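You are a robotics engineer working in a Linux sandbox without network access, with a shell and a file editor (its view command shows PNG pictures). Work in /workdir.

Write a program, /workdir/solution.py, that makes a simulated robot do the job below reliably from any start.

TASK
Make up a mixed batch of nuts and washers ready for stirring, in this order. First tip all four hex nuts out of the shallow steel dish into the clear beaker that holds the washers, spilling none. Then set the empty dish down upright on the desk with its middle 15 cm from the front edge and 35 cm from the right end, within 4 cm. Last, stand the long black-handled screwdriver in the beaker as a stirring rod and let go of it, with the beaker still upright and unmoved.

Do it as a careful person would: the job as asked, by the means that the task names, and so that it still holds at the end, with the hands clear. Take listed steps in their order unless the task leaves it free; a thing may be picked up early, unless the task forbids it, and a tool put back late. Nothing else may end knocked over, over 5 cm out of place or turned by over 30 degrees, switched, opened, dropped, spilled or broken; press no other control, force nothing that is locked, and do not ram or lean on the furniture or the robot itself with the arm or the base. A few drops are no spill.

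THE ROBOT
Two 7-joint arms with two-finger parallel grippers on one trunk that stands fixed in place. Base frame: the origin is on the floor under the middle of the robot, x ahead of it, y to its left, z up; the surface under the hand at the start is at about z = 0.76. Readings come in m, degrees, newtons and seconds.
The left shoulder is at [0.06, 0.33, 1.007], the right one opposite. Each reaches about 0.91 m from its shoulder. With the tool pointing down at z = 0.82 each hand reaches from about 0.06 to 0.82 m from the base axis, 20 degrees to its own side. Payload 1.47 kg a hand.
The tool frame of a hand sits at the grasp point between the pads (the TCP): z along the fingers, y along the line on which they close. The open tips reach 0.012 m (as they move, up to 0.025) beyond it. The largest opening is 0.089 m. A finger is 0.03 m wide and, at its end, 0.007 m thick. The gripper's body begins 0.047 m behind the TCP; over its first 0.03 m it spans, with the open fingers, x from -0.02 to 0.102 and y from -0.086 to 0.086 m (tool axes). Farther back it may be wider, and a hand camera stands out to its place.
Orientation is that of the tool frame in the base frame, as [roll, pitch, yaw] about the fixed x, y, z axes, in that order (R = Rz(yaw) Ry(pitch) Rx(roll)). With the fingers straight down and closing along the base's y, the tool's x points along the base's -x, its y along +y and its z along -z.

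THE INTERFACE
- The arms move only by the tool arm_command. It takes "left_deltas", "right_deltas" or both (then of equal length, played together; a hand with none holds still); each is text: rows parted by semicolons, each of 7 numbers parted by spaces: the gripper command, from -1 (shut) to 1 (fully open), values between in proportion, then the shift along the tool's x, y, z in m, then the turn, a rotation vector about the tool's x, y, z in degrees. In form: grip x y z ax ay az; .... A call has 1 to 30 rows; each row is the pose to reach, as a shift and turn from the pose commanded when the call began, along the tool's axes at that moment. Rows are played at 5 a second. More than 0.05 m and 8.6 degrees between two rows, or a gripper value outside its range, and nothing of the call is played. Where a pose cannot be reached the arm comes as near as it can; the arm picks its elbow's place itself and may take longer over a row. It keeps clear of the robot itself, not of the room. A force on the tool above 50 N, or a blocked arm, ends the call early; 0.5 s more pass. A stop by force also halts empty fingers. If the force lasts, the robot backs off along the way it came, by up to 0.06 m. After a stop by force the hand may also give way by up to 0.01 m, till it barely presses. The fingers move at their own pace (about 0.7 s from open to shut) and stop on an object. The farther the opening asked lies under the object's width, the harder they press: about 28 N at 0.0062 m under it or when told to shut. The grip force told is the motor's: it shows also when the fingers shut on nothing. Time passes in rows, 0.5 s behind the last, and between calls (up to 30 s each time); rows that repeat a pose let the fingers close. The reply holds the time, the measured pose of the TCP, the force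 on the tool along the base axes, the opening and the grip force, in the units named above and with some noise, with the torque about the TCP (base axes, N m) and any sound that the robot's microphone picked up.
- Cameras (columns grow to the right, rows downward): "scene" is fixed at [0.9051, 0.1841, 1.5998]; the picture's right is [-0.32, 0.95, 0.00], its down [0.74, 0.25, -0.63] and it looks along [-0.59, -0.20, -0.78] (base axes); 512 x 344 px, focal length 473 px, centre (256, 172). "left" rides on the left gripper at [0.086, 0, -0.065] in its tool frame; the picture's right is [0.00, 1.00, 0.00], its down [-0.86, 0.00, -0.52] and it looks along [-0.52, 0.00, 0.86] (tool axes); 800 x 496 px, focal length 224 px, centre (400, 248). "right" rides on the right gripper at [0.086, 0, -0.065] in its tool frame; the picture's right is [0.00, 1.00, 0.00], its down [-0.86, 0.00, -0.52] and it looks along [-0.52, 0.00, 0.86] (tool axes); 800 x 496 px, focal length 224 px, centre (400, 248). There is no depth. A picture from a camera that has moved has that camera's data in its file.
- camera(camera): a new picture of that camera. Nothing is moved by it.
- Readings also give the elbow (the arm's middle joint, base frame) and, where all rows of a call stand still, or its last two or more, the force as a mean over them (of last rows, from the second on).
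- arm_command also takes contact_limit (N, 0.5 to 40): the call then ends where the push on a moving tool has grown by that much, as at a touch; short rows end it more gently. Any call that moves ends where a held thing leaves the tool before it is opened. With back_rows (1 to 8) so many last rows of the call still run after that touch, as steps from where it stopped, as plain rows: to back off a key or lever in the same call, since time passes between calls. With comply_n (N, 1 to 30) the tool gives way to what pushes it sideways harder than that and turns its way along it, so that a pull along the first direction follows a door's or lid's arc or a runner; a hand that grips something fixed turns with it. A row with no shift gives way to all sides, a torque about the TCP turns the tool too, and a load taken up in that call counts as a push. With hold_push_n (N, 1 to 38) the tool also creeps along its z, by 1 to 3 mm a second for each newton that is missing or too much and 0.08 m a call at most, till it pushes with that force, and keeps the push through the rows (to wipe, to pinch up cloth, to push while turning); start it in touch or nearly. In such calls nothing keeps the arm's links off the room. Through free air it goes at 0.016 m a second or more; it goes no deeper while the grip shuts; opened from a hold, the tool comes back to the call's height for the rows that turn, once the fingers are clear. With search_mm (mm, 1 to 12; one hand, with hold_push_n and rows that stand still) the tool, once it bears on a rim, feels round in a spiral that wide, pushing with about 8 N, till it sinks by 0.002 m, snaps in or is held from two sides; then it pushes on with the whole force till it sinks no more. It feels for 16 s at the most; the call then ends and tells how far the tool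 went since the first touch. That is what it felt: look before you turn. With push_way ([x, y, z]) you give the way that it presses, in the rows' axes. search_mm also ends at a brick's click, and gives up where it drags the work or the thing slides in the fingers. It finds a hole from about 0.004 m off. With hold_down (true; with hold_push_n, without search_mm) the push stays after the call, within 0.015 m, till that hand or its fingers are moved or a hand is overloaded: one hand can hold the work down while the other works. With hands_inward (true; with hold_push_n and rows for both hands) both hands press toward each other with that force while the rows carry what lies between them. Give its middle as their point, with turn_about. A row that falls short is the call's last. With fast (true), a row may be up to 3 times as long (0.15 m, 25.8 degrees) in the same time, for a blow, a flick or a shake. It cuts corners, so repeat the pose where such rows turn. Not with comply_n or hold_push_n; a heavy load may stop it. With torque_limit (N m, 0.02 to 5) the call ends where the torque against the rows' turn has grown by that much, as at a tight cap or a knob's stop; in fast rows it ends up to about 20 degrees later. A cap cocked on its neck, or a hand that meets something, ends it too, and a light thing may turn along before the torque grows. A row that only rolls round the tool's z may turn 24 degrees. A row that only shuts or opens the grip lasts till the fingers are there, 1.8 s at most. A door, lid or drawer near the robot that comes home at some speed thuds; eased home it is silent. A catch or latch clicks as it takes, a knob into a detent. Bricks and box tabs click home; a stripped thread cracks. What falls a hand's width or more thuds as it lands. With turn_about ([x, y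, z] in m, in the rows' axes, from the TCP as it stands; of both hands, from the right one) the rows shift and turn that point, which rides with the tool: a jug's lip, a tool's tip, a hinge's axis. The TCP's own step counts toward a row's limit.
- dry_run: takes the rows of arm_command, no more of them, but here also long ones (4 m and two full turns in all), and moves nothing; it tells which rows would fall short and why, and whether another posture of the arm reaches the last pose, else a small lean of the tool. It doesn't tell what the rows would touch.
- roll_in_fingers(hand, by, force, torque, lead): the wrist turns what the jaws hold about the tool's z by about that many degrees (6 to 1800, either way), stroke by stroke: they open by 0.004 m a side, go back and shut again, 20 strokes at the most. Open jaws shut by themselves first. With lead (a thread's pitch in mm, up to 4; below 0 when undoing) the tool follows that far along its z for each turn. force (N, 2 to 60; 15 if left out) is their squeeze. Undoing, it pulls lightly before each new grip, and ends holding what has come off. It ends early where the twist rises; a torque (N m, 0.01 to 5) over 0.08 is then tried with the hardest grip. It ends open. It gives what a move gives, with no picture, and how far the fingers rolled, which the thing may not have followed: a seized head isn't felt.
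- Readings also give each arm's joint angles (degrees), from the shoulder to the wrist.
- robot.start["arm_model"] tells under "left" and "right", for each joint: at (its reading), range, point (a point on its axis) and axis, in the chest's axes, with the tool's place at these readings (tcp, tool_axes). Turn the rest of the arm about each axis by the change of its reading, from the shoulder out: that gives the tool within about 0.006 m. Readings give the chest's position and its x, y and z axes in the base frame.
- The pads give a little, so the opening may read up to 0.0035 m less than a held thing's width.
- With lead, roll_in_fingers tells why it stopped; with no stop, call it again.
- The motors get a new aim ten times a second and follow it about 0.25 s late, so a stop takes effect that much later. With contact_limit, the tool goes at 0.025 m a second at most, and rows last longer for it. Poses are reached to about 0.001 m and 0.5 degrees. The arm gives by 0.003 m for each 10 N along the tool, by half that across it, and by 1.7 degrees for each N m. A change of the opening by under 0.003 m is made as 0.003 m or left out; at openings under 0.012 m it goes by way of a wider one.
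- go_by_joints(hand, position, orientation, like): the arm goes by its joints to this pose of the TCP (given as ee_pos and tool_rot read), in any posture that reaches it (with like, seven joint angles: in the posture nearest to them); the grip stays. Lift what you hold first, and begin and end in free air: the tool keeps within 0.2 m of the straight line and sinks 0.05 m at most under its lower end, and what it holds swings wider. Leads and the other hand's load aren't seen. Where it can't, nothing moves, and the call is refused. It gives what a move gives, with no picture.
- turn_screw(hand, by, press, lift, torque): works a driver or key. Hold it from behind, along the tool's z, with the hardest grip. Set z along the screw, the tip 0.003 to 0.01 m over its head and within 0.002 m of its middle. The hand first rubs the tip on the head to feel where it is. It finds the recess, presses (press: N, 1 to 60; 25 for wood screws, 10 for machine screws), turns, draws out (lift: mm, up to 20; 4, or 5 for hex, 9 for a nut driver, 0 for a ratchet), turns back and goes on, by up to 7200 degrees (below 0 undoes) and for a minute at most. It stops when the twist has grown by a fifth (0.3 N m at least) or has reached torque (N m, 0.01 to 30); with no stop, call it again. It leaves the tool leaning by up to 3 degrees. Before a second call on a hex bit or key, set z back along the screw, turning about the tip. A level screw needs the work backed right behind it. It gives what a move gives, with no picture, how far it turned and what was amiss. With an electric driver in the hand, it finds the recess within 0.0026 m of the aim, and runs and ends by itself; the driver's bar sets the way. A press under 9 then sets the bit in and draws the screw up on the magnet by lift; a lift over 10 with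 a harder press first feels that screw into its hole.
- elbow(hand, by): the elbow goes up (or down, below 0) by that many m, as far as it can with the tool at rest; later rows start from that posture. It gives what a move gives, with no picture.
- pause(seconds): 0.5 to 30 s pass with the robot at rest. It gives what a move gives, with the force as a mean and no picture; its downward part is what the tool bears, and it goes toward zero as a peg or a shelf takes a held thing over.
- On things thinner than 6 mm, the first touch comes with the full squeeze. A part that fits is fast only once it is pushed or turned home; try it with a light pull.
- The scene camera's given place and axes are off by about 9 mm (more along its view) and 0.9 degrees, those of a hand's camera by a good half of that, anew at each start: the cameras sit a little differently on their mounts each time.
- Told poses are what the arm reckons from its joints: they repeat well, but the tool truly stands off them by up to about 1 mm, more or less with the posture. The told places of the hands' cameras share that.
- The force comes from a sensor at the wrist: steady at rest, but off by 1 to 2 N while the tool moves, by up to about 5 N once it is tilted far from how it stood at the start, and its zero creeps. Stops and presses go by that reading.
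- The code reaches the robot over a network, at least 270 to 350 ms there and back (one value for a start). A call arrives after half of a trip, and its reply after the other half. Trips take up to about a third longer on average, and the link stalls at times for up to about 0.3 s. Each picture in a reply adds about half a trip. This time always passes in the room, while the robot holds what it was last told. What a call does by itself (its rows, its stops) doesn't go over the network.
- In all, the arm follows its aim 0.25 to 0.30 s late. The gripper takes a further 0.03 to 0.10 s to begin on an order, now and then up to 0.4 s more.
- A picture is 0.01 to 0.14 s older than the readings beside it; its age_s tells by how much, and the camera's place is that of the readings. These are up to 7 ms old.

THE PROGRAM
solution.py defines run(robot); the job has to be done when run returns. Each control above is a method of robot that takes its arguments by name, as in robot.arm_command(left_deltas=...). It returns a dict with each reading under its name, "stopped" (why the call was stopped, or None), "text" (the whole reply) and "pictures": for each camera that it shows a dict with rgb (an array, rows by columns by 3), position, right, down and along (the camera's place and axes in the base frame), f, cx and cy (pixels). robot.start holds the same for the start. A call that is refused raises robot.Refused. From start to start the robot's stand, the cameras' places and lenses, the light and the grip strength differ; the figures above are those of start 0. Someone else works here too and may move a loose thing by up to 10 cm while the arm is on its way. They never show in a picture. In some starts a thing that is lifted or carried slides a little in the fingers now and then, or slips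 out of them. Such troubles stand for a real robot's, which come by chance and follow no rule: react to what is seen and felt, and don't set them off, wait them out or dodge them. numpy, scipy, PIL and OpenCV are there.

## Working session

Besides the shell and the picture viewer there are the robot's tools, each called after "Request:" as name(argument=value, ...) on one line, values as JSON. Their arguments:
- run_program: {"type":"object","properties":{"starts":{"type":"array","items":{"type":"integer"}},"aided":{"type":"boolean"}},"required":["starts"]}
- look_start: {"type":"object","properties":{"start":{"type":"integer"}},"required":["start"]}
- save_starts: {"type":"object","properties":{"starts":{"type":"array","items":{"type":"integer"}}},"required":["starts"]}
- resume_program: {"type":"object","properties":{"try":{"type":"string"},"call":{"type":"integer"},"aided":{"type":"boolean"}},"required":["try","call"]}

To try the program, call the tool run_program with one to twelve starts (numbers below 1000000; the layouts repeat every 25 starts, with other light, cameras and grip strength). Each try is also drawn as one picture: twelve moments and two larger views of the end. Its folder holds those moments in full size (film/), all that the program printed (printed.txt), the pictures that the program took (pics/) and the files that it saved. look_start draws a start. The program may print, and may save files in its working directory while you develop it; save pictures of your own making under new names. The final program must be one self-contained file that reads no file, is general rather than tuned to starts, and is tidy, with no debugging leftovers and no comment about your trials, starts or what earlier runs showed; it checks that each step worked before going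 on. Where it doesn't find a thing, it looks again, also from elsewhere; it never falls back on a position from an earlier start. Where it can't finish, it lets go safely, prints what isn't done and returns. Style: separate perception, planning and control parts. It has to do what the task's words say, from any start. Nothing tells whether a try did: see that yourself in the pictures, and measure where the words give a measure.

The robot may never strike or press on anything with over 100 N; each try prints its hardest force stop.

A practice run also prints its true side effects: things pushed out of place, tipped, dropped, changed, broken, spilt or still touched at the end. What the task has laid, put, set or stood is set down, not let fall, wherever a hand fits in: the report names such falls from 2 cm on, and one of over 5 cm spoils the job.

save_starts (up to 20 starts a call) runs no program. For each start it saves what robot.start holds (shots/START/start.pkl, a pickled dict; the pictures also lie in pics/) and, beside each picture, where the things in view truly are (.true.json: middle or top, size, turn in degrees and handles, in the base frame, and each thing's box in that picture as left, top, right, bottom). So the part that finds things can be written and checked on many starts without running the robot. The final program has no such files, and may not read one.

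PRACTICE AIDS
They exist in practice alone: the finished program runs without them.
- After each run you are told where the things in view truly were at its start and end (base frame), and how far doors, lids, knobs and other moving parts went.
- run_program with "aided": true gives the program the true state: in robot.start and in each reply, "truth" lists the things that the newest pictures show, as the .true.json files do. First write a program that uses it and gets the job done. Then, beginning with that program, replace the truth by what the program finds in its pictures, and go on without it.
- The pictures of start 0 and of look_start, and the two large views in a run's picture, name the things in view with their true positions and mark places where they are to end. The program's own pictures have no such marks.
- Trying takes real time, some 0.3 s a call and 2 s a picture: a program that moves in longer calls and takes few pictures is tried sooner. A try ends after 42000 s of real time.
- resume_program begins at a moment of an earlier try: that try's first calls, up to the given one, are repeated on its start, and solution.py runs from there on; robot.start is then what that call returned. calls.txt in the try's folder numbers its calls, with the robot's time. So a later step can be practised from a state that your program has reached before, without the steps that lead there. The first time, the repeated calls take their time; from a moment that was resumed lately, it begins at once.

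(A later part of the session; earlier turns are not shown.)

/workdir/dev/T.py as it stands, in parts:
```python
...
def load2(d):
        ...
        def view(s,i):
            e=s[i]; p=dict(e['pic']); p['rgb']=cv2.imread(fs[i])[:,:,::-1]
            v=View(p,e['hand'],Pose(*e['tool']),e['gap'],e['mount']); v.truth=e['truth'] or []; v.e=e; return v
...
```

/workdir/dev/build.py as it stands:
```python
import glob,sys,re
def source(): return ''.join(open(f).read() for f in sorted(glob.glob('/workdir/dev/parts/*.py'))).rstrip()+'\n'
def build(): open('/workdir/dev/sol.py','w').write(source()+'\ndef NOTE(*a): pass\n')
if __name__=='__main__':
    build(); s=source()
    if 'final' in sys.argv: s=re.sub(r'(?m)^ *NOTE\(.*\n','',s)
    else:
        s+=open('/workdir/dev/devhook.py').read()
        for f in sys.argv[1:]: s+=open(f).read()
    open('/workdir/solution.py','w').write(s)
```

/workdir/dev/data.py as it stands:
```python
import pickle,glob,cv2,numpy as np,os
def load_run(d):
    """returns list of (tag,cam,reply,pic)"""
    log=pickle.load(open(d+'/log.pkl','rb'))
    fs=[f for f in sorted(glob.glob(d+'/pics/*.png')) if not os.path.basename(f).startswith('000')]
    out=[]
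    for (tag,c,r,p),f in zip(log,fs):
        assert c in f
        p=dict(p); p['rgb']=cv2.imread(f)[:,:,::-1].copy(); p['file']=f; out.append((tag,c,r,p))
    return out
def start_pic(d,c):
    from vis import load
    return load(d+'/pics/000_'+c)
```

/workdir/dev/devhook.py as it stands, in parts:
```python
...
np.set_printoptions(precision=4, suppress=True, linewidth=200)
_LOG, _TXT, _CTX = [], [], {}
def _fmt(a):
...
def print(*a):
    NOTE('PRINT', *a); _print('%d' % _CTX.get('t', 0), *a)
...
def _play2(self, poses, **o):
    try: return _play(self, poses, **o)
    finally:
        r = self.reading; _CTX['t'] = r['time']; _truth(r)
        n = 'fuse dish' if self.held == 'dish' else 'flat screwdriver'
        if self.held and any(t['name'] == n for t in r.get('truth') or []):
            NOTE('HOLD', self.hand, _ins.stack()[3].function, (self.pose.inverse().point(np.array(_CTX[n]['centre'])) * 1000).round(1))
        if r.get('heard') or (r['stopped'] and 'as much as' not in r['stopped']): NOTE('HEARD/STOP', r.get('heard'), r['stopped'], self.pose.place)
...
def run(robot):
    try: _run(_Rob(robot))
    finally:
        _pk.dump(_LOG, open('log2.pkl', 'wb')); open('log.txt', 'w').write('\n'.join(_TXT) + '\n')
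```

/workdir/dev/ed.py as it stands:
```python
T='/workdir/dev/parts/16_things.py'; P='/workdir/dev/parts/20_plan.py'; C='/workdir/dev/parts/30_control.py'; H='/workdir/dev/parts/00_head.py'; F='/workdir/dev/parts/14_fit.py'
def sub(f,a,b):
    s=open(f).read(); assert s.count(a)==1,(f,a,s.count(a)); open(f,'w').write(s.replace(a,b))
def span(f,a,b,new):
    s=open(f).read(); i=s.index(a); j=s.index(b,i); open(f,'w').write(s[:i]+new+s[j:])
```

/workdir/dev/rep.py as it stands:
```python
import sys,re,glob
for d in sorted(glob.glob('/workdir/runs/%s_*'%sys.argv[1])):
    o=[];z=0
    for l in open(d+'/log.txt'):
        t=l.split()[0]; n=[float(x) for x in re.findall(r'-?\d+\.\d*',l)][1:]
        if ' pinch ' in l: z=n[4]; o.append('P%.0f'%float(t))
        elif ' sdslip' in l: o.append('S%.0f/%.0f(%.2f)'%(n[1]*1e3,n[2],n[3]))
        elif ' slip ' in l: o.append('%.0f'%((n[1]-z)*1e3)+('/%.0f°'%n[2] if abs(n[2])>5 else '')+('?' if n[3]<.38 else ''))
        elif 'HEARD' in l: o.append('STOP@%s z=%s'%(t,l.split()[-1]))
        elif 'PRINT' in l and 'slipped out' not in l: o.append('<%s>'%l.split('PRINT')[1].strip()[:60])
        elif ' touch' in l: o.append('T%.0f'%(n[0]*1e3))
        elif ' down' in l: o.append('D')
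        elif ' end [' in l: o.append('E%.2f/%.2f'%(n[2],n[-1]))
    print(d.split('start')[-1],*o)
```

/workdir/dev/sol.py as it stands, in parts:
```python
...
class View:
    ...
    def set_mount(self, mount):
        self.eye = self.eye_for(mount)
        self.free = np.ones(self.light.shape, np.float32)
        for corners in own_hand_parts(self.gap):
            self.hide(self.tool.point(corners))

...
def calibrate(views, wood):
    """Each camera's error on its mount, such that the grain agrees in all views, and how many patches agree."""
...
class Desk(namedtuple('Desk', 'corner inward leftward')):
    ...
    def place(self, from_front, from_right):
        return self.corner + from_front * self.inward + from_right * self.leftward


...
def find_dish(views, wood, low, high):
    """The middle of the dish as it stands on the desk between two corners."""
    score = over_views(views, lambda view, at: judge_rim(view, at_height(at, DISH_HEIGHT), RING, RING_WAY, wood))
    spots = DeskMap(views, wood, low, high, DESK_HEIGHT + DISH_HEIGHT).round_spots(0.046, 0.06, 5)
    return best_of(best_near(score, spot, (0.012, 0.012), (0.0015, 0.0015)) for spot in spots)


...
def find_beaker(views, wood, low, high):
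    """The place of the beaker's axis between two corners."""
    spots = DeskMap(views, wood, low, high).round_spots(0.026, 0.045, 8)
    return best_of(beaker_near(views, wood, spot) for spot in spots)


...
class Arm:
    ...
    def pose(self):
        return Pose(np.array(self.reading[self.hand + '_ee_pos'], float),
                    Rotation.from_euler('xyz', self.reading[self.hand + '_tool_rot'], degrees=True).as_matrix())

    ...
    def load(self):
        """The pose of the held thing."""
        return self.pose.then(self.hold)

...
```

Request:
run_program(starts=[300,301,302,303,304,305,306,307,308,309,310,311])

```text
start 300: the program ran to its end; ended at 152 s after 79 calls; force stops 0; side effects: none; picture: runs/015_start300/film.png
truly, at the start (base frame, m): fuse dish middle [0.54, -0.13, 0.77], turned -90.0 degrees; lab beaker middle [0.52, 0.032, 0.807], turned -90.0 degrees; nut middle [0.527, -0.117, 0.768], turned -90.0 degrees; nut middle [0.527, -0.143, 0.768], turned -90.0 degrees; nut middle [0.553, -0.117, 0.768], turned -90.0 degrees; nut middle [0.553, -0.143, 0.768], turned -90.0 degrees; desk front top [0.45, 0.25, 0.76], turned -90.0 degrees; flat screwdriver middle [0.472, 0.17, 0.769], turned -71.0 degrees; washer middle [0.512, 0.017, 0.765], turned -90.0 degrees
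truly, at the end (base frame, m): fuse dish middle [0.466, -0.196, 0.77], turned -100.0 degrees; lab beaker middle [0.52, 0.032, 0.807], turned -90.0 degrees; nut middle [0.522, 0.052, 0.768], turned -67.0 degrees; nut middle [0.498, 0.031, 0.771], turned 145.0 degrees; nut middle [0.534, 0.039, 0.773], turned 99.0 degrees; nut middle [0.525, 0.025, 0.771], turned 126.0 degrees; desk front top [0.45, 0.25, 0.76], turned -90.0 degrees; flat screwdriver middle [0.54, 0.037, 0.854], turned -61.0 degrees; tester switch middle [0.692, 0.319, 0.814], turned to -10.0 degrees (shut -10.0, open 10.0); fuse holder cap middle [0.692, 0.278, 0.821], turned -90.0 degrees; test probe middle [0.614, 0.512, 0.768], turned 108.0 degrees; test probe middle [0.64, 0.503, 0.768], turned 104.0 degrees; fuel gauge tester middle [0.721, 0.33, 0.795], turned -90.0 degrees
truly, parts that move: tester switch turns from -10 (shut) to 10 (open) degrees: -10 at the start, -10 to -10 on the way, -10 at the end; monitor power key slides from 0 (shut) to 1 (open) mm: -0 at the start, -0 to -0 on the way, -0 at the end; fuel gauge needle turns from 0 (shut) to 100 (open) degrees: -0 at the start, -0 to -0 on the way, -0 at the end; soldering iron power key slides from 0 (shut) to 1 (open) mm: -0 at the start, -0 to -0 on the way, -0 at the end

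start 301: the program ran to its end; ended at 157 s after 79 calls; force stops 0; side effects: none; picture: runs/015_start301/film.png
truly, at the start (base frame, m): fuse dish middle [0.59, -0.18, 0.77], turned -90.0 degrees; lab beaker middle [0.57, -0.018, 0.807], turned -90.0 degrees; nut middle [0.577, -0.167, 0.768], turned -90.0 degrees; nut middle [0.577, -0.193, 0.768], turned -90.0 degrees; nut middle [0.603, -0.167, 0.768], turned -90.0 degrees; nut middle [0.603, -0.193, 0.768], turned -90.0 degrees; desk front top [0.5, 0.2, 0.76], turned -90.0 degrees; flat screwdriver middle [0.522, 0.12, 0.769], turned -71.0 degrees
truly, at the end (base frame, m): fuse dish middle [0.522, -0.252, 0.77], turned -100.0 degrees; lab beaker middle [0.57, -0.018, 0.807], turned -90.0 degrees; nut middle [0.57, -0.002, 0.772], turned 58.0 degrees; nut middle [0.586, -0.008, 0.77], turned 73.0 degrees; nut middle [0.553, -0.013, 0.773], turned 14.0 degrees; nut middle [0.586, 0.0, 0.78], turned -49.0 degrees; desk front top [0.5, 0.2, 0.76], turned -90.0 degrees; flat screwdriver middle [0.588, -0.018, 0.85], turned -63.0 degrees; test probe middle [0.664, 0.462, 0.768], turned 108.0 degrees; tester switch middle [0.742, 0.269, 0.814], turned to -10.0 degrees (shut -10.0, open 10.0); test probe middle [0.69, 0.453, 0.768], turned 104.0 degrees; fuse holder cap middle [0.742, 0.228, 0.821], turned -90.0 degrees
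truly, parts that move: tester switch turns from -10 (shut) to 10 (open) degrees: -10 at the start, -10 to -10 on the way, -10 at the end; keyboard tray slides from 0 (shut) to 280 (open) mm: 0 at the start, 0 to 0 on the way, 0 at the end; monitor power key slides from 0 (shut) to 1 (open) mm: -0 at the start, -0 to -0 on the way, -0 at the end; fuel gauge needle turns from 0 (shut) to 100 (open) degrees: -0 at the start, -0 to -0 on the way, -0 at the end; soldering iron power key slides from 0 (shut) to 1 (open) mm: -0 at the start, -0 to -0 on the way, -0 at the end

start 302: the program ran to its end; ended at 159 s after 79 calls; force stops 0; side effects: none; picture: runs/015_start302/film.png
truly, at the start (base frame, m): fuse dish middle [0.59, -0.08, 0.77], turned -90.0 degrees; lab beaker middle [0.57, 0.082, 0.807], turned -90.0 degrees; nut middle [0.577, -0.067, 0.768], turned -90.0 degrees; nut middle [0.577, -0.093, 0.768], turned -90.0 degrees; nut middle [0.603, -0.067, 0.768], turned -90.0 degrees; nut middle [0.603, -0.093, 0.768], turned -90.0 degrees; desk front top [0.5, 0.3, 0.76], turned -90.0 degrees; flat screwdriver middle [0.522, 0.22, 0.769], turned -71.0 degrees
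truly, at the end (base frame, m): fuse dish middle [0.519, -0.154, 0.77], turned -101.0 degrees; lab beaker middle [0.57, 0.082, 0.807], turned -90.0 degrees; nut middle [0.556, 0.065, 0.771], turned 114.0 degrees; nut middle [0.556, 0.096, 0.771], turned 11.0 degrees; nut middle [0.582, 0.094, 0.768], turned 41.0 degrees; nut middle [0.592, 0.081, 0.77], turned 94.0 degrees; desk front top [0.5, 0.3, 0.76], turned -90.0 degrees; flat screwdriver middle [0.587, 0.087, 0.85], turned -59.0 degrees; fuse holder cap middle [0.742, 0.328, 0.821], turned -90.0 degrees; tester switch middle [0.742, 0.369, 0.814], turned to -10.0 degrees (shut -10.0, open 10.0)
truly, parts that move: tester switch turns from -10 (shut) to 10 (open) degrees: -10 at the start, -10 to -10 on the way, -10 at the end; soldering iron power key slides from 0 (shut) to 1 (open) mm: -0 at the start, -0 to -0 on the way, -0 at the end

start 303: the program ran to its end; ended at 217 s after 112 calls; force stops 0; side effects: none; picture: runs/015_start303/film.png
truly, at the start (base frame, m): fuse dish middle [0.59, -0.13, 0.77], turned -90.0 degrees; lab beaker middle [0.57, 0.032, 0.807], turned -90.0 degrees; nut middle [0.577, -0.117, 0.768], turned -90.0 degrees; nut middle [0.577, -0.143, 0.768], turned -90.0 degrees; nut middle [0.603, -0.117, 0.768], turned -90.0 degrees; nut middle [0.603, -0.143, 0.768], turned -90.0 degrees; desk front top [0.5, 0.25, 0.76], turned -90.0 degrees; flat screwdriver middle [0.522, 0.17, 0.769], turned -71.0 degrees
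truly, at the end (base frame, m): fuse dish middle [0.517, -0.196, 0.77], turned -90.0 degrees; lab beaker middle [0.57, 0.032, 0.807], turned -90.0 degrees; nut middle [0.579, 0.053, 0.78], turned -46.0 degrees; nut middle [0.57, 0.051, 0.77], turned 4.0 degrees; nut middle [0.589, 0.036, 0.771], turned 57.0 degrees; nut middle [0.553, 0.02, 0.772], turned 73.0 degrees; desk front top [0.5, 0.25, 0.76], turned -90.0 degrees; flat screwdriver middle [0.587, 0.036, 0.85], turned -62.0 degrees; tester switch middle [0.742, 0.319, 0.814], turned to -10.0 degrees (shut -10.0, open 10.0); fuse holder cap middle [0.742, 0.278, 0.821], turned -90.0 degrees; test probe middle [0.664, 0.512, 0.768], turned 108.0 degrees
truly, parts that move: tester switch turns from -10 (shut) to 10 (open) degrees: -10 at the start, -10 to -10 on the way, -10 at the end; monitor power key slides from 0 (shut) to 1 (open) mm: -0 at the start, -0 to -0 on the way, -0 at the end; fuel gauge needle turns from 0 (shut) to 100 (open) degrees: -0 at the start, -0 to -0 on the way, -0 at the end; soldering iron power key slides from 0 (shut) to 1 (open) mm: -0 at the start, -0 to -0 on the way, -0 at the end
60 Setback: the dish has slid in the fingers.

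start 304: the program ran to its end; ended at 154 s after 79 calls; force stops 0; side effects: none; picture: runs/015_start304/film.png
truly, at the start (base frame, m): fuse dish middle [0.54, -0.13, 0.77], turned -90.0 degrees; lab beaker middle [0.52, 0.032, 0.807], turned -90.0 degrees; nut middle [0.527, -0.117, 0.768], turned -90.0 degrees; nut middle [0.527, -0.143, 0.768], turned -90.0 degrees; nut middle [0.553, -0.117, 0.768], turned -90.0 degrees; nut middle [0.553, -0.143, 0.768], turned -90.0 degrees; desk front top [0.45, 0.25, 0.76], turned -90.0 degrees; flat screwdriver middle [0.472, 0.17, 0.769], turned -71.0 degrees
truly, at the end (base frame, m): fuse dish middle [0.47, -0.203, 0.77], turned -100.0 degrees; lab beaker middle [0.52, 0.032, 0.807], turned -90.0 degrees; nut middle [0.515, 0.023, 0.771], turned -52.0 degrees; nut middle [0.537, 0.033, 0.77], turned 150.0 degrees; nut middle [0.51, 0.049, 0.77], turned 83.0 degrees; nut middle [0.532, 0.048, 0.772], turned 7.0 degrees; desk front top [0.45, 0.25, 0.76], turned -90.0 degrees; flat screwdriver middle [0.538, 0.036, 0.852], turned -62.0 degrees; tester switch middle [0.692, 0.319, 0.814], turned to -10.0 degrees (shut -10.0, open 10.0); fuse holder cap middle [0.692, 0.278, 0.821], turned -90.0 degrees; test probe middle [0.614, 0.512, 0.768], turned 108.0 degrees; test probe middle [0.64, 0.503, 0.768], turned 104.0 degrees; fuel gauge tester middle [0.721, 0.33, 0.795], turned -90.0 degrees
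truly, parts that move: tester switch turns from -10 (shut) to 10 (open) degrees: -10 at the start, -10 to -10 on the way, -10 at the end; monitor power key slides from 0 (shut) to 1 (open) mm: -0 at the start, -0 to -0 on the way, -0 at the end; fuel gauge needle turns from 0 (shut) to 100 (open) degrees: -0 at the start, -0 to -0 on the way, -0 at the end; soldering iron power key slides from 0 (shut) to 1 (open) mm: -0 at the start, -0 to -0 on the way, -0 at the end

start 305: the program ran to its end; ended at 156 s after 79 calls; force stops 0; side effects: none; picture: runs/015_start305/film.png
truly, at the start (base frame, m): fuse dish middle [0.59, -0.18, 0.77], turned -90.0 degrees; lab beaker middle [0.57, -0.018, 0.807], turned -90.0 degrees; nut middle [0.577, -0.167, 0.768], turned -90.0 degrees; nut middle [0.577, -0.193, 0.768], turned -90.0 degrees; nut middle [0.603, -0.167, 0.768], turned -90.0 degrees; nut middle [0.603, -0.193, 0.768], turned -90.0 degrees; desk front top [0.5, 0.2, 0.76], turned -90.0 degrees; flat screwdriver middle [0.522, 0.12, 0.769], turned -71.0 degrees
truly, at the end (base frame, m): fuse dish middle [0.519, -0.262, 0.77], turned -100.0 degrees; lab beaker middle [0.57, -0.018, 0.807], turned -90.0 degrees; nut middle [0.552, -0.034, 0.775], turned -69.0 degrees; nut middle [0.565, 0.002, 0.768], turned -45.0 degrees; nut middle [0.584, -0.004, 0.772], turned 11.0 degrees; nut middle [0.584, -0.033, 0.771], turned 173.0 degrees; desk front top [0.5, 0.2, 0.76], turned -90.0 degrees; flat screwdriver middle [0.589, -0.015, 0.852], turned -65.0 degrees; test probe middle [0.664, 0.462, 0.768], turned 108.0 degrees; tester switch middle [0.742, 0.269, 0.814], turned to -10.0 degrees (shut -10.0, open 10.0); test probe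 middle [0.69, 0.453, 0.768], turned 104.0 degrees; fuse holder cap middle [0.742, 0.228, 0.821], turned -90.0 degrees
truly, parts that move: tester switch turns from -10 (shut) to 10 (open) degrees: -10 at the start, -10 to -10 on the way, -10 at the end; monitor power key slides from 0 (shut) to 1 (open) mm: -0 at the start, -0 to -0 on the way, -0 at the end; fuel gauge needle turns from 0 (shut) to 100 (open) degrees: -0 at the start, -0 to -0 on the way, -0 at the end; soldering iron power key slides from 0 (shut) to 1 (open) mm: -0 at the start, -0 to -0 on the way, -0 at the end

start 306: the program ran to its end; ended at 154 s after 79 calls; force stops 0; side effects: none; picture: runs/015_start306/film.png
truly, at the start (base frame, m): fuse dish middle [0.59, -0.08, 0.77], turned -90.0 degrees; lab beaker middle [0.57, 0.082, 0.807], turned -90.0 degrees; nut middle [0.577, -0.067, 0.768], turned -90.0 degrees; nut middle [0.577, -0.093, 0.768], turned -90.0 degrees; nut middle [0.603, -0.067, 0.768], turned -90.0 degrees; nut middle [0.603, -0.093, 0.768], turned -90.0 degrees; desk front top [0.5, 0.3, 0.76], turned -90.0 degrees; flat screwdriver middle [0.522, 0.22, 0.769], turned -71.0 degrees
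truly, at the end (base frame, m): fuse dish middle [0.518, -0.151, 0.77], turned -101.0 degrees; lab beaker middle [0.57, 0.082, 0.807], turned -90.0 degrees; nut middle [0.554, 0.091, 0.771], turned 80.0 degrees; nut middle [0.583, 0.091, 0.768], turned 91.0 degrees; nut middle [0.547, 0.072, 0.772], turned 119.0 degrees; nut middle [0.57, 0.102, 0.768], turned 87.0 degrees; desk front top [0.5, 0.3, 0.76], turned -90.0 degrees; flat screwdriver middle [0.595, 0.089, 0.862], turned -61.0 degrees; fuse holder cap middle [0.742, 0.328, 0.821], turned -90.0 degrees; tester switch middle [0.742, 0.369, 0.814], turned to -10.0 degrees (shut -10.0, open 10.0)
truly, parts that move: tester switch turns from -10 (shut) to 10 (open) degrees: -10 at the start, -10 to -10 on the way, -10 at the end; soldering iron power key slides from 0 (shut) to 1 (open) mm: -0 at the start, -0 to -0 on the way, -0 at the end

start 307: the program ran to its end; ended at 156 s after 79 calls; force stops 0; side effects: none; picture: runs/015_start307/film.png
truly, at the start (base frame, m): fuse dish middle [0.59, -0.13, 0.77], turned -90.0 degrees; lab beaker middle [0.57, 0.032, 0.807], turned -90.0 degrees; nut middle [0.577, -0.117, 0.768], turned -90.0 degrees; nut middle [0.577, -0.143, 0.768], turned -90.0 degrees; nut middle [0.603, -0.117, 0.768], turned -90.0 degrees; nut middle [0.603, -0.143, 0.768], turned -90.0 degrees; desk front top [0.5, 0.25, 0.76], turned -90.0 degrees; flat screwdriver middle [0.522, 0.17, 0.769], turned -71.0 degrees
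truly, at the end (base frame, m): fuse dish middle [0.519, -0.198, 0.77], turned -90.0 degrees; lab beaker middle [0.57, 0.032, 0.807], turned -90.0 degrees; nut middle [0.55, 0.038, 0.771], turned 119.0 degrees; nut middle [0.571, 0.021, 0.775], turned -75.0 degrees; nut middle [0.58, 0.038, 0.774], turned 28.0 degrees; nut middle [0.579, 0.049, 0.768], turned -154.0 degrees; desk front top [0.5, 0.25, 0.76], turned -90.0 degrees; flat screwdriver middle [0.587, 0.035, 0.851], turned -62.0 degrees; tester switch middle [0.742, 0.319, 0.814], turned to -10.0 degrees (shut -10.0, open 10.0); fuse holder cap middle [0.742, 0.278, 0.821], turned -90.0 degrees; test probe middle [0.664, 0.512, 0.768], turned 108.0 degrees
truly, parts that move: tester switch turns from -10 (shut) to 10 (open) degrees: -10 at the start, -10 to -10 on the way, -10 at the end; fuel gauge needle turns from 0 (shut) to 100 (open) degrees: -0 at the start, -0 to -0 on the way, -0 at the end; soldering iron power key slides from 0 (shut) to 1 (open) mm: -0 at the start, -0 to -0 on the way, -0 at the end

start 308: the program ran to its end; ended at 157 s after 79 calls; force stops 0; side effects: none; picture: runs/015_start308/film.png
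truly, at the start (base frame, m): fuse dish middle [0.54, -0.13, 0.77], turned -90.0 degrees; lab beaker middle [0.52, 0.032, 0.807], turned -90.0 degrees; nut middle [0.527, -0.117, 0.768], turned -90.0 degrees; nut middle [0.527, -0.143, 0.768], turned -90.0 degrees; nut middle [0.553, -0.117, 0.768], turned -90.0 degrees; nut middle [0.553, -0.143, 0.768], turned -90.0 degrees; desk front top [0.45, 0.25, 0.76], turned -90.0 degrees; flat screwdriver middle [0.472, 0.17, 0.769], turned -71.0 degrees
truly, at the end (base frame, m): fuse dish middle [0.467, -0.205, 0.77], turned -103.0 degrees; lab beaker middle [0.52, 0.032, 0.807], turned -90.0 degrees; nut middle [0.509, 0.048, 0.771], turned -128.0 degrees; nut middle [0.517, 0.014, 0.771], turned -5.0 degrees; nut middle [0.539, 0.04, 0.773], turned 44.0 degrees; nut middle [0.529, 0.051, 0.768], turned -11.0 degrees; desk front top [0.45, 0.25, 0.76], turned -90.0 degrees; flat screwdriver middle [0.538, 0.035, 0.85], turned -63.0 degrees; tester switch middle [0.692, 0.319, 0.814], turned to -10.0 degrees (shut -10.0, open 10.0); fuse holder cap middle [0.692, 0.278, 0.821], turned -90.0 degrees; test probe middle [0.614, 0.512, 0.768], turned 108.0 degrees; test probe middle [0.64, 0.503, 0.768], turned 104.0 degrees; fuel gauge tester middle [0.721, 0.33, 0.795], turned -90.0 degrees
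truly, parts that move: tester switch turns from -10 (shut) to 10 (open) degrees: -10 at the start, -10 to -10 on the way, -10 at the end; monitor power key slides from 0 (shut) to 1 (open) mm: -0 at the start, -0 to -0 on the way, -0 at the end; fuel gauge needle turns from 0 (shut) to 100 (open) degrees: -0 at the start, -0 to -0 on the way, -0 at the end; soldering iron power key slides from 0 (shut) to 1 (open) mm: -0 at the start, -0 to -0 on the way, -0 at the end

start 309: the program ran to its end; ended at 155 s after 79 calls; force stops 0; side effects: none; picture: runs/015_start309/film.png
truly, at the start (base frame, m): fuse dish middle [0.59, -0.18, 0.77], turned -90.0 degrees; lab beaker middle [0.57, -0.018, 0.807], turned -90.0 degrees; nut middle [0.577, -0.167, 0.768], turned -90.0 degrees; nut middle [0.577, -0.193, 0.768], turned -90.0 degrees; nut middle [0.603, -0.167, 0.768], turned -90.0 degrees; nut middle [0.603, -0.193, 0.768], turned -90.0 degrees; desk front top [0.5, 0.2, 0.76], turned -90.0 degrees; flat screwdriver middle [0.522, 0.12, 0.769], turned -71.0 degrees
truly, at the end (base frame, m): fuse dish middle [0.523, -0.25, 0.77], turned -101.0 degrees; lab beaker middle [0.57, -0.018, 0.807], turned -90.0 degrees; nut middle [0.559, -0.001, 0.77], turned 0.0 degrees; nut middle [0.572, -0.016, 0.769], turned -44.0 degrees; nut middle [0.578, -0.002, 0.773], turned 38.0 degrees; nut middle [0.594, -0.014, 0.773], turned 99.0 degrees; desk front top [0.5, 0.2, 0.76], turned -90.0 degrees; flat screwdriver middle [0.588, -0.017, 0.85], turned -61.0 degrees; test probe middle [0.664, 0.462, 0.768], turned 108.0 degrees; tester switch middle [0.742, 0.269, 0.814], turned to -10.0 degrees (shut -10.0, open 10.0); test probe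 middle [0.69, 0.453, 0.768], turned 104.0 degrees; fuse holder cap middle [0.742, 0.228, 0.821], turned -90.0 degrees
truly, parts that move: tester switch turns from -10 (shut) to 10 (open) degrees: -10 at the start, -10 to -10 on the way, -10 at the end; keyboard tray slides from 0 (shut) to 280 (open) mm: 0 at the start, 0 to 0 on the way, 0 at the end; monitor power key slides from 0 (shut) to 1 (open) mm: -0 at the start, -0 to -0 on the way, -0 at the end; fuel gauge needle turns from 0 (shut) to 100 (open) degrees: -0 at the start, -0 to -0 on the way, -0 at the end; soldering iron power key slides from 0 (shut) to 1 (open) mm: -0 at the start, -0 to -0 on the way, -0 at the end

start 310: the program ran to its end; ended at 162 s after 79 calls; force stops 0; side effects: none; picture: runs/015_start310/film.png
truly, at the start (base frame, m): fuse dish middle [0.59, -0.08, 0.77], turned -90.0 degrees; lab beaker middle [0.57, 0.082, 0.807], turned -90.0 degrees; nut middle [0.577, -0.067, 0.768], turned -90.0 degrees; nut middle [0.577, -0.093, 0.768], turned -90.0 degrees; nut middle [0.603, -0.067, 0.768], turned -90.0 degrees; nut middle [0.603, -0.093, 0.768], turned -90.0 degrees; desk front top [0.5, 0.3, 0.76], turned -90.0 degrees; flat screwdriver middle [0.522, 0.22, 0.769], turned -71.0 degrees
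truly, at the end (base frame, m): fuse dish middle [0.523, -0.144, 0.77], turned -102.0 degrees; lab beaker middle [0.57, 0.082, 0.807], turned -90.0 degrees; nut middle [0.556, 0.09, 0.773], turned -174.0 degrees; nut middle [0.569, 0.102, 0.769], turned 138.0 degrees; nut middle [0.57, 0.102, 0.781], turned 34.0 degrees; nut middle [0.586, 0.092, 0.768], turned -30.0 degrees; desk front top [0.5, 0.3, 0.76], turned -90.0 degrees; flat screwdriver middle [0.587, 0.089, 0.851], turned -62.0 degrees; fuse holder cap middle [0.742, 0.328, 0.821], turned -90.0 degrees; tester switch middle [0.742, 0.369, 0.814], turned to -10.0 degrees (shut -10.0, open 10.0)
truly, parts that move: tester switch turns from -10 (shut) to 10 (open) degrees: -10 at the start, -10 to -10 on the way, -10 at the end; soldering iron power key slides from 0 (shut) to 1 (open) mm: -0 at the start, -0 to -0 on the way, -0 at the end

start 311: the program ran to its end; ended at 322 s after 181 calls; force stops 0; side effects: none; picture: runs/015_start311/film.png
truly, at the start (base frame, m): fuse dish middle [0.59, -0.13, 0.77], turned -90.0 degrees; lab beaker middle [0.57, 0.032, 0.807], turned -90.0 degrees; nut middle [0.577, -0.117, 0.768], turned -90.0 degrees; nut middle [0.577, -0.143, 0.768], turned -90.0 degrees; nut middle [0.603, -0.117, 0.768], turned -90.0 degrees; nut middle [0.603, -0.143, 0.768], turned -90.0 degrees; desk front top [0.5, 0.25, 0.76], turned -90.0 degrees; flat screwdriver middle [0.522, 0.17, 0.769], turned -71.0 degrees
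truly, at the end (base frame, m): fuse dish middle [0.523, -0.193, 0.77], turned -122.0 degrees; lab beaker middle [0.57, 0.032, 0.807], turned -90.0 degrees; nut middle [0.551, 0.037, 0.775], turned 9.0 degrees; nut middle [0.567, 0.051, 0.775], turned -124.0 degrees; nut middle [0.592, 0.04, 0.774], turned 163.0 degrees; nut middle [0.582, 0.013, 0.77], turned -102.0 degrees; desk front top [0.5, 0.25, 0.76], turned -90.0 degrees; flat screwdriver middle [0.587, 0.034, 0.851], turned -62.0 degrees; tester switch middle [0.742, 0.319, 0.814], turned to -10.0 degrees (shut -10.0, open 10.0); fuse holder cap middle [0.742, 0.278, 0.821], turned -90.0 degrees; test probe middle [0.664, 0.512, 0.768], turned 108.0 degrees
truly, parts that move: tester switch turns from -10 (shut) to 10 (open) degrees: -10 at the start, -10 to -10 on the way, -10 at the end; monitor power key slides from 0 (shut) to 1 (open) mm: -0 at the start, -0 to -0 on the way, -0 at the end; fuel gauge needle turns from 0 (shut) to 100 (open) degrees: -0 at the start, -0 to -0 on the way, -0 at the end; soldering iron power key slides from 0 (shut) to 1 (open) mm: -0 at the start, -0 to -0 on the way, -0 at the end
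63 Setback: the dish has slid in the fingers.
107 Setback: the dish has slid in the fingers.
152 Setback: the left arm fell short.
155 Setback: the left arm fell short.
```

```bash
cd /workdir/dev && python3 rep.py 015; grep -v ' look ' ../runs/015_start311/log.txt | cut -c1-170 | sed -n 8,75p; awk '$0 ~ /./' ../runs/015_start311/calls.txt | sed -n 84,104p | cut -c1-220
```

```text
300 P41 2 2 3 3 9 16 D S-1/2(0.62) S5/7(0.49) S4/8(0.36) T13 E0.56/0.46
301 P41 2 1 1 2 1 4 D S-1/1(0.65) S-2/1(0.63) S-1/1(0.40) T6 E0.55/0.53
302 P42 2 0 1 2 3 3 D S-1/1(0.64) S-1/1(0.61) S-1/1(0.40) T2 E0.57/0.56
303 P42 2 6 6 10 <Setback: the dish has slid in the fingers.> 12 D P102 2 1 3 2 12 10 D S1/0(0.59) S3/4(0.42) S2/5(0.34) T20 E0.51/0.55
304 P41 1 2 1 3 7 8 D S-0/1(0.59) S-0/-1(0.46) S-1/-1(0.30) T20 E0.56/0.56
305 P42 3 -0 4 2 6 8 D S-2/2(0.60) S-0/5(0.47) S1/5(0.35) T7 E0.61/0.55
306 P41 1 1 2 2 3 3 D S-0/1(0.62) S0/2(0.54) S0/2(0.37) T19 E0.56/0.35
307 P41 3 1 2 1 3 3 D S-0/1(0.60) S-2/2(0.52) S-1/2(0.43) T-0 E0.60/0.56
308 P42 3 2 3 4 4 5 D S-1/1(0.60) S1/4(0.51) S1/4(0.39) T5 E0.54/0.50
309 P42 2 2 3 3 3 3 D S1/1(0.60) S-0/1(0.52) S0/-1(0.31) T6 E0.54/0.56
310 P43 1 1 1 2 2 2 D S-1/2(0.59) S-1/-1(0.57) S-0/-0(0.38) T4 E0.55/0.50
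311 P44 2 5 5 11 <Setback: the dish has slid in the fingers.> 11 D P104 12 <Setback: the dish has slid in the fingers.> 12 D P148 2 <Setback: the left arm fell short.> <Setback: the left arm fell short.> 3 D P198 1 2 1 3 7 6 D S2/0(0.62) S2/-0(0.56) S2/1(0.44) T-0 E0.57/0.50
 34.1 heed [ 0.6066 -0.0964] 0.20
 36.4 spot dish [ 0.5851 -0.1331] 0.50
 44.2 pinch 0.0000 -0.0022 0.0055 [-0.0005  0.0066 -2.    ] 0.73
 46.7 slip [-0.0011  0.0085 -1.5   ] 0.72
 49.5 slip [-0.0009  0.0112  1.5   ] 0.63
 49.5 pour Pour(way=np.float64(79.13163543117642), grip=np.float64(34.13163543117642))
 53.3 slip [-0.001   0.0118  1.5   ] 0.71
 59.3 slip [-0.0036  0.0173  1.5   ] 0.42
 59.3 confirm [0.5693 0.026 ] 0.73
 63.3 PRINT Setback: the dish has slid in the fingers.
 68.1 slip [-0.0018  0.0178  0.    ] 0.73
 74.1 down True [ 0.5847 -0.1333  0.7756]
 88.2 spot beaker [0.5699 0.0285] 0.70
 90.9 spot dish [ 0.5812 -0.1353] 0.50
 90.9 spot beaker [0.5688 0.025 ] 0.55
 94.8 spot dish [ 0.5801 -0.1373] 0.58
 94.8 heed [ 0.6038 -0.1238] 0.19
 97.1 spot dish [ 0.578  -0.1372] 0.50
104.5 pinch 0.0000 -0.0022 0.0055 [-0.0001  0.0061 -1.75  ] 0.73
107.3 slip [-0.0016  0.018  -1.    ] 0.72
107.3 PRINT Setback: the dish has slid in the fingers.
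109.5 slip [-0.0018  0.0185 -1.    ] 0.72
115.8 down True [ 0.5783 -0.1368  0.7755]
129.9 spot beaker [0.5691 0.0279] 0.70
132.3 spot dish [ 0.5735 -0.1374] 0.44
132.3 spot beaker [0.5684 0.0249] 0.58
132.3 DRY left hand would fall short: row 1, 2 (row 1: joint 1 at its end (1 is at the shoulder); short by 0.027 m and 6.0 degrees; another posture of the arm r
132.3 DRY left hand would fall short: row 1, 2 (row 1: joint 1 at its end (1 is at the shoulder); short by 0.079 m and 21.0 degrees; another posture of the arm 
137.1 spot dish [ 0.5706 -0.1401] 0.51
137.1 heed [0.567  0.0141] 0.30
139.5 spot dish [ 0.5675 -0.1399] 0.43
147.6 pinch -10.0000 -0.0042 0.0060 [-0.0018  0.0084 -2.    ] 0.73
150.2 slip [-0.0025  0.0101 -1.5   ] 0.73
152.6 PRINT Setback: the left arm fell short.
152.6 DRY left hand would fall short: row 1, 2 (row 1: joint 1 at its end (1 is at the shoulder); short by 0.037 m and 8.0 degrees; another posture of the arm r
152.6 DRY left hand would fall short: row 1, 2 (row 1: joint 1 at its end (1 is at the shoulder); short by 0.053 m and 19.0 degrees; another posture of the arm 
155.5 PRINT Setback: the left arm fell short.
155.5 DRY left hand would fall short: row 1, 2 (row 1: joint 1 at its end (1 is at the shoulder); short by 0.079 m and 9.0 degrees; another posture of the arm r
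155.5 DRY left hand would fall short: row 1, 2 (row 1: joint 1 at its end (1 is at the shoulder); short by 0.086 m and 19.0 degrees; another posture of the arm 
157.9 slip [-0.0025  0.011  -1.75  ] 0.73
163.9 down True [ 0.5684 -0.1394  0.7772]
179.4 spot beaker [0.5685 0.028 ] 0.70
182.5 spot dish [ 0.5673 -0.1376] 0.43
182.5 spot beaker [0.5681 0.0251] 0.57
182.5 DRY left hand would fall short: row 1, 2 (row 1: joint 1 at its end (1 is at the shoulder); short by 0.028 m and 7.0 degrees; another posture of the arm r
182.5 DRY left hand would fall short: row 1, 2 (row 1: joint 1 at its end (1 is at the shoulder); short by 0.078 m and 22.0 degrees; another posture of the arm 
187.0 spot dish [ 0.5642 -0.1405] 0.50
187.0 heed [ 0.5836 -0.1194] 0.22
190.1 spot dish [ 0.5611 -0.1397] 0.42
198.4 pinch -10.0000 -0.0043 0.0060 [-0.0015  0.0084 -2.    ] 0.73
201.0 slip [-0.0021  0.0095 -1.5   ] 0.73
203.7 slip [-0.0015  0.01   -1.75  ] 0.66
203.7 pour Pour(way=np.float64(79.03219216613097), grip=np.float64(34.03219216613097))
208.0 slip [-0.002   0.0097 -1.75  ] 0.72
213.9 slip [-0.0029  0.0112 -0.5   ] 0.42
213.9 confirm [0.568  0.0245] 0.74
229.4 slip [-0.0027  0.015  -4.75  ] 0.72
229.4 nutness 0.0794
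229.4 DRY left hand would fall short: row 1, 2 (row 1: joint 1 at its end (1 is at the shoulder); short by 0.158 m and 34.0 degrees; another posture of the arm 
229.4 DRY left hand would fall short: row 1, 2 (row 1: joint 1 at its end (1 is at the shoulder); short by 0.142 m and 43.0 degrees; another posture of the arm 
229.4 DRY left hand would fall short: row 1, 2 (row 1: joint 1 at its end (1 is at the shoulder); short by 0.172 m and 24.0 degrees; another posture of the arm 
229.4 DRY left hand would fall short: row 1, 2 (row 1: joint 1 at its end (1 is at the shoulder); short by 0.059 m and 24.0 degrees; another posture of the arm 
229.4 DRY left hand would fall short: row 1, 2 (row 1: joint 1 at its end (1 is at the shoulder); short by 0.184 m and 15.0 degrees; another posture of the arm 
229.4 DRY left hand would fall short: row 2 (row 2: joint 1 at its end (1 is at the shoulder); short by 0.017 m and 0.0 degrees; another posture of the arm reac
229.4 DRY left hand would fall short: row 1, 2 (row 1: joint 1 at its end (1 is at the shoulder); short by 0.194 m and 4.0 degrees; another posture of the arm r
239.0 slip [-0.0029  0.0141 -5.    ] 0.71
245.0 down True [ 0.5218 -0.1938  0.778 ]
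249.9 spot dish [ 0.5182 -0.1939] 0.54
84 148.0 s camera
85 150.2 s arm_command
86 150.5 s camera
87 152.6 s arm_command
88 153.0 s dry_run
89 153.3 s dry_run
90 153.7 s dry_run
91 155.5 s arm_command
92 155.9 s dry_run
93 156.2 s dry_run
94 156.6 s dry_run
95 157.9 s arm_command
96 158.3 s camera
97 163.9 s arm_command
98 165.2 s arm_command
99 167.1 s arm_command
100 169.0 s arm_command
101 170.3 s arm_command
102 174.4 s arm_command
103 176.0 s arm_command
104 179.4 s arm_command
```

```bash
cd /workdir/dev && ls ../runs/015_start311 | head -20; head -c 1500 ../runs/015_start311/calls.txt | head -5; grep -h ' pinch ' ../runs/01[45]_*/log.txt | awk '{$1="";$2="";print}' | tr '\n' ';'; echo; grep -c DRY ../runs/01[45]_*/log.txt | sed 's/.*start//; s/.log.txt//' | tr '\n' ' '; cat kin.py | head -60; python3 - <<'E'
import pickle,glob
s=pickle.load(open(sorted(glob.glob('/workdir/shots/*/start.pkl'))[0],'rb'))
for j in s['arm_model']['left']['joints'] if isinstance(s['arm_model']['left'],dict) and 'joints' in s['arm_model']['left'] else [s['arm_model']['left']]: print(j)
print([k for k in s])
E
```

```text
calls.txt
film
film.png
log.txt
log2.pkl
pics
printed.txt
solution.py
1 2.9 s arm_command
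2 3.3 s camera
3 8.2 s arm_command
4 8.6 s camera
5 11.2 s arm_command
  0.0000 -0.0032 0.0054 [-0.0005 0.0047 -2. ] 0.74;  0.0000 -0.0016 0.0054 [-0.0001 0.0047 -2. ] 0.75;  0.0000 -0.0031 0.0056 [-0.0006 -0.002 -2. ] 0.76;  10.0000 -0.0029 0.0063 [ 0.0009 0.0045 -1.75 ] 0.74;  0.0000 -0.0027 0.0059 [ 0.0006 0.0044 -1.75 ] 0.75;  0.0000 -0.0029 0.0055 [ 0.0006 -0.0005 -2. ] 0.73;  0.0000 -0.0041 0.0056 [-0.001 0.006 -3.25 ] 0.68;  0.0000 -0.0031 0.0056 [-0.0009 0.0004 -2.75 ] 0.70;  0.0000 -0.0029 0.0053 [-0.0009 0.0005 -3. ] 0.70;  0.0000 -0.0027 0.0056 [-0.001 0.0003 -2.5 ] 0.69;  10.0000 -0.0031 0.0060 [ 0.0003 0.0004 -2.25 ] 0.75;  10.0000 -0.0032 0.0060 [ 0.0005 0.0006 -2.5 ] 0.75;  10.0000 -0.0030 0.0060 [ 0.0005 0.0006 -2.25 ] 0.75;  0.0000 -0.0027 0.0056 [ 0.0009 0.003 -1.5 ] 0.74;  0.0000 -0.0028 0.0052 [ 0.0003 0.0009 -2.5 ] 0.71;  0.0000 -0.0038 0.0056 [ 0.0005 -0.001 -2. ] 0.76;  10.0000 -0.0024 0.0063 [-0.0001 0.0041 -1.25 ] 0.80;  0.0000 -0.0026 0.0056 [-0.0008 0.0052 -2.5 ] 0.73;  0.0000 -0.0025 0.0056 [ 0.0003 0.0033 -1.75 ] 0.70;  0.0000 -0.0036 0.0053 [-0.0014 0.0037 -3.25 ] 0.71;  10.0000 -0.0019 0.0065 [ 0. 0.0025 -2.25 ] 0.72;  0.0000 -0.0028 0.0057 [ 0.0004 0.0046 -1.75 ] 0.81;  0.0000 -0.0027 0.0057 [ 0.0004 0.0045 -1.5 ] 0.81;  0.0000 -0.0032 0.0056 [-0.001 0.0043 -2.75 ] 0.75;  0.0000 -0.0029 0.0056 [-0.0006 -0.0004 -1.75 ] 0.76;  10.0000 -0.0028 0.0064 [ 0.0014 0.0009 -1.75 ] 0.72;  0.0000 -0.0021 0.0053 [-0.0016 0.0035 -1.75 ] 0.75;  0.0000 -0.0031 0.0060 [ 0.0011 0.0037 -1.5 ] 0.70;  0.0000 -0.0027 0.0057 [-0.001 0.0055 -1.75 ] 0.78;  10.0000 -0.0007 0.0064 [-0.0009 0.0084 -3. ] 0.71;  0.0000 -0.0022 0.0055 [-0.0005 0.0066 -2. ] 0.73;  0.0000 -0.0022 0.0055 [-0.0001 0.0061 -1.75 ] 0.73;  -10.0000 -0.0042 0.0060 [-0.0018 0.0084 -2. ] 0.73;  -10.0000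 -0.0043 0.0060 [-0.0015 0.0084 -2. ] 0.73;
200:0 201:0 202:0 203:0 204:0 205:0 206:3 207:0 208:0 209:0 210:0 211:0 300:0 301:0 302:0 303:0 304:0 305:0 306:0 307:0 308:0 309:0 310:0 311:15 import numpy as np, pickle
from scipy.spatial.transform import Rotation as Rot
from base import *
class Kin:
    def __init__(s,start,hand):
        m=start['arm_model'][hand]; s.q0=np.array(m['at']); s.rng=np.array(m['range'])
        s.pt=np.array(m['point'])+[0,0,1.007]; s.ax=np.array(m['axis']); s.ax/=np.linalg.norm(s.ax,axis=1)[:,None]
        s.tcp=np.array(m['tcp'])+[0,0,1.007]; s.R=np.array(m['tool_axes']).T
    def fk(s,q):
        R=np.eye(3); t=np.zeros(3); P=[];A=[]
        for i in range(7):
            P.append(R@s.pt[i]+t); A.append(R@s.ax[i])
            Ri=about(s.ax[i],q[i]-s.q0[i]); t=t+R@(s.pt[i]-Ri@s.pt[i]); R=R@Ri
        return R@s.tcp+t,R@s.R,np.array(P),np.array(A)
    def ik(s,q,p,R,it=30):
        q=q.copy()
        for k in range(it):
            pp,RR,P,A=s.fk(q)
            e=np.r_[p-pp,0.3*Rot.from_matrix(R@RR.T).as_rotvec()]
            if np.linalg.norm(e)<1e-4: break
            J=np.vstack([np.cross(A,pp-P).T,0.3*A.T])
            free=np.ones(7,bool)
            for _ in range(3):
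                Jf=J*free; dq=np.degrees(Jf.T@np.linalg.solve(Jf@Jf.T+1e-4*np.eye(6),e))
                bad=((q+dq<s.rng[:,0]+1)|(q+dq>s.rng[:,1]-1))&free
                if not bad.any(): break
                free&=~bad
            q+=dq*min(1,10/max(1e-9,abs(dq).max()))
        return q,np.linalg.norm(e),np.linalg.svd(J)[1][-1]
    def follow(s,q,p,R,via=None):
        p0,R0,_,_=s.fk(q); rv=Rot.from_matrix(R@R0.T).as_rotvec() if via is None else via
        n=int(max(np.linalg.norm(p-p0)/0.02,np.degrees(np.linalg.norm(rv))/4))+1
        worst=0; smin=9
        for t in np.arange(1,n+1)/n:
            q,e,sv=s.ik(q,p0+(p-p0)*t,Rot.from_rotvec(rv*t).as_matrix()@R0); worst=max(worst,e); smin=min(smin,sv)
        return q,worst,smin
{'at': [68.63, -18.25, -27.01, 90.98, -8.38, 105.08, -139.32], 'range': [[-175.0, 175.0], [-116.0, 118.0], [-175.0, 175.0], [-3.0, 181.0], [-175.0, 175.0], [-95.0, 178.0], [-175.0, 175.0]], 'point': [[0.06, 0.33, 0.0], [0.06, 0.33, 0.0], [0.0266, 0.4154, 0.2783], [0.065, 0.3828, 0.2929], [0.3082, 0.1897, 0.4569], [0.3082, 0.1897, 0.4569], [0.366, 0.1399, 0.3601]], 'axis': [[0.0, 0.0, -1.0], [0.9312, 0.3645, 0.0], [0.1141, -0.2916, -0.9497], [0.6725, 0.7263, -0.1422], [-0.7331, 0.6273, -0.2628], [0.6505, 0.7595, -0.0016], [-0.001, 0.0029, 1.0]], 'slides': [False, False, False, False, False, False, False], 'tcp': [0.3661, 0.1395, 0.2103], 'tool_axes': [[-1.0, -0.0017, -0.001], [-0.0017, 1.0, -0.0029], [0.001, -0.0029, -1.0]]}
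['stopped', 'text', 'time', 'left_ee_pos', 'left_tool_rot', 'left_force', 'left_wrist_torque', 'left_finger_gap', 'left_grasp_force', 'left_joint angles', 'left_elbow', 'right_ee_pos', 'right_tool_rot', 'right_force', 'right_wrist_torque', 'right_finger_gap', 'right_grasp_force', 'right_joint angles', 'right_elbow', 'chest position', 'chest axes', 'pictures', 'arm_model']
```

```bash
cd /workdir/dev && cat > t_cal3.py <<'E'
from T import *
from multiprocessing import Pool
B=np.array([(0.52,0.032),(0.57,-0.018),(0.57,0.082),(0.57,0.032)])
def one(d):
    L=load2(d); b=B[np.linalg.norm(B-L[5]['places']['beaker'],axis=1).argmin()]; dish=b+(0.02,-0.162)
    out=[]
    for n in (4,6,7,8):
        vs=[L.view(i) for i in range(8)]
        for v in vs: v.set_mount(np.zeros(6))
        w=L[5]['wood']; t=time.time()
        m,ag=calibrate(vs[:n],w); t=time.time()-t
        for v in vs: v.set_mount(m[v.hand])
        eb=find_beaker([vs[4]],w,b-.1,b+.1).at-b; eb2=find_beaker([vs[5]],w,b-.1,b+.1).at-b
        ed=find_dish([vs[7]],w,dish-.1,dish+.1).at-dish
        out.append(np.r_[eb,eb2,ed]*1e3)
        out[-1]=np.r_[out[-1],m['left'][:3]*1e3,ag,t]
    return d[-3:],np.array(out)
if __name__=='__main__':
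    ds=sorted(glob.glob('/workdir/runs/01[45]_*'))
    with Pool(6) as p: R=p.map(one,ds)
    A=np.array([r for _,r in R])
    for k in range(4): print('rms',np.sqrt((A[:,k,:6]**2).mean(0)).round(1),'max',abs(A[:,k,:6]).max(0).round(1),'mean',A[:,k,:6].mean(0).round(1),A[:,k,-2:].mean(0))
    for n,r in R:
        if abs(r[0,:6]).max()>4: print(n); print(r.round(1))
E
nproc; OMP_NUM_THREADS=1 OPENBLAS_NUM_THREADS=1 python3 t_cal3.py
```

```text
2
rms [1.  2.5 1.9 3.1 2.7 2.2] max [2.3 3.8 4.6 6.2 5.3 4. ] mean [-0.2 -2.3 -0.6 -2.  -2.2 -1.5] [328.708   1.545]
rms [0.5 2.2 0.8 1.9 1.4 1.4] max [0.9 2.9 1.8 3.1 2.7 2.7] mean [ 0.3 -2.1  0.2 -1.7 -1.2 -0.9] [655.917   3.38 ]
rms [0.6 2.2 1.  1.9 1.2 1.2] max [1.3 3.3 2.  2.9 2.3 1.9] mean [ 0.4 -2.1  0.4 -1.7 -1.  -0.9] [684.333   4.197]
rms [0.6 2.2 1.  1.9 1.2 1.1] max [1.3 3.3 2.  2.9 2.3 1.9] mean [ 0.4 -2.1  0.4 -1.7 -1.  -0.9] [705.375   4.402]
204
[[ -2.3  -3.1  -4.6  -2.9  -4.9  -1.9  -1.1  -1.9  -6.1 329.    1.8]
 [ -0.8  -2.9  -1.4  -1.7  -1.9  -0.4  -2.4  -0.2  -6.5 574.    3.6]
 [ -0.6  -2.9  -1.4  -1.9  -1.9  -0.6  -2.6  -0.3  -6.2 622.    4. ]
 [ -0.6  -2.9  -1.2  -2.1  -1.9  -0.6  -2.6  -0.4  -6.2 642.    3.6]]
210
[[ -0.4  -2.7  -1.4  -4.2  -2.1  -3.1   2.9  -5.9   1.9 304.    2.1]
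 [  0.1  -2.5  -0.2  -2.1  -0.8  -1.4   2.3  -4.4   0.4 694.    4. ]
 [  0.3  -2.1  -0.1  -2.3  -0.8  -1.    2.2  -3.8   0.5 714.    4.1]
 [  0.3  -2.1  -0.1  -2.3  -0.6  -1.    2.1  -3.8   0.5 732.    5.4]]
303
[[  0.1  -3.2   0.5  -4.6  -2.3  -3.2  -4.2   1.   -2.5 335.    1.5]
 [  0.3  -2.3   0.3  -3.1  -1.9  -2.7  -4.    2.1  -4.  649.    2.7]
 [  0.7  -1.7   0.7  -2.3  -1.7  -1.7  -4.    3.2  -4.1 652.    3.2]
 [  0.7  -1.7   0.9  -2.1  -1.7  -1.6  -3.9   3.5  -4.2 680.    4.1]]
308
[[  0.1  -3.1  -0.1  -4.2  -2.3  -3.2  -0.7   0.8   1.8 308.    1.4]
 [  0.7  -2.5   0.1  -2.7  -0.4  -1.9  -1.8   2.1  -0.1 711.    3.2]
 [  0.9  -2.5   0.1  -2.7  -0.4  -1.7  -1.8   2.4  -0.1 760.    4.3]
 [  0.9  -2.5   0.1  -2.7  -0.6  -1.9  -1.7   2.2  -0.1 774.    3.9]]
310
[[ -1.7  -3.8  -3.6  -4.8  -5.3  -4.   -3.7  -4.1  -4.9 324.    1.4]
 [ -0.4  -2.9  -0.6  -2.7  -2.7  -2.1  -4.1  -1.8  -6.2 553.    3.5]
 [ -0.2  -3.3  -0.4  -2.5  -2.3  -1.9  -4.7  -1.7  -6.8 603.    4.6]
 [ -0.2  -3.3  -0.4  -2.5  -2.3  -1.7  -4.7  -1.5  -6.7 632.    1.9]]
311
[[ -0.2  -3.6  -1.   -6.2  -4.9  -3.1  -0.5   0.5   7.6 318.    1.5]
 [  0.5  -2.5   0.3  -2.9  -2.5  -1.9  -0.3   2.7   5.1 546.    2.7]
 [  0.7  -2.1   0.7  -2.7  -2.3  -1.6  -0.4   3.4   5.2 575.    4. ]
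 [  0.7  -2.1   0.7  -2.7  -2.3  -1.4  -0.3   3.5   5.2 588.    1.7]]
```

```bash
cd /workdir/dev && cat > /tmp/e.py <<'E'
import sys; sys.path.insert(0,'/workdir/dev')
from ed import *
sub('/workdir/dev/devhook.py',"        n = 'fuse dish' if","        _Q.append('%5.1f %s %s %s %s e%s' % (r['time'], self.hand[0], '/'.join(f.function for f in _ins.stack()[2:4]), np.round(r[self.hand + '_joint angles']).astype(int), self.pose.place.round(2), np.round(r[self.hand + '_elbow'], 2)))\n        n = 'fuse dish' if")
sub('/workdir/dev/devhook.py',"_LOG, _TXT, _CTX = [], [], {}","_LOG, _TXT, _CTX, _Q = [], [], {}, []")
sub('/workdir/dev/devhook.py',"open('log.txt', 'w').write('\\n'.join(_TXT) + '\\n')","open('log.txt', 'w').write('\\n'.join(_TXT) + '\\n'); open('q.txt', 'w').write('\\n'.join(_Q) + '\\n')")
E
python3 /tmp/e.py && python3 build.py
```

```text
(no output)
```

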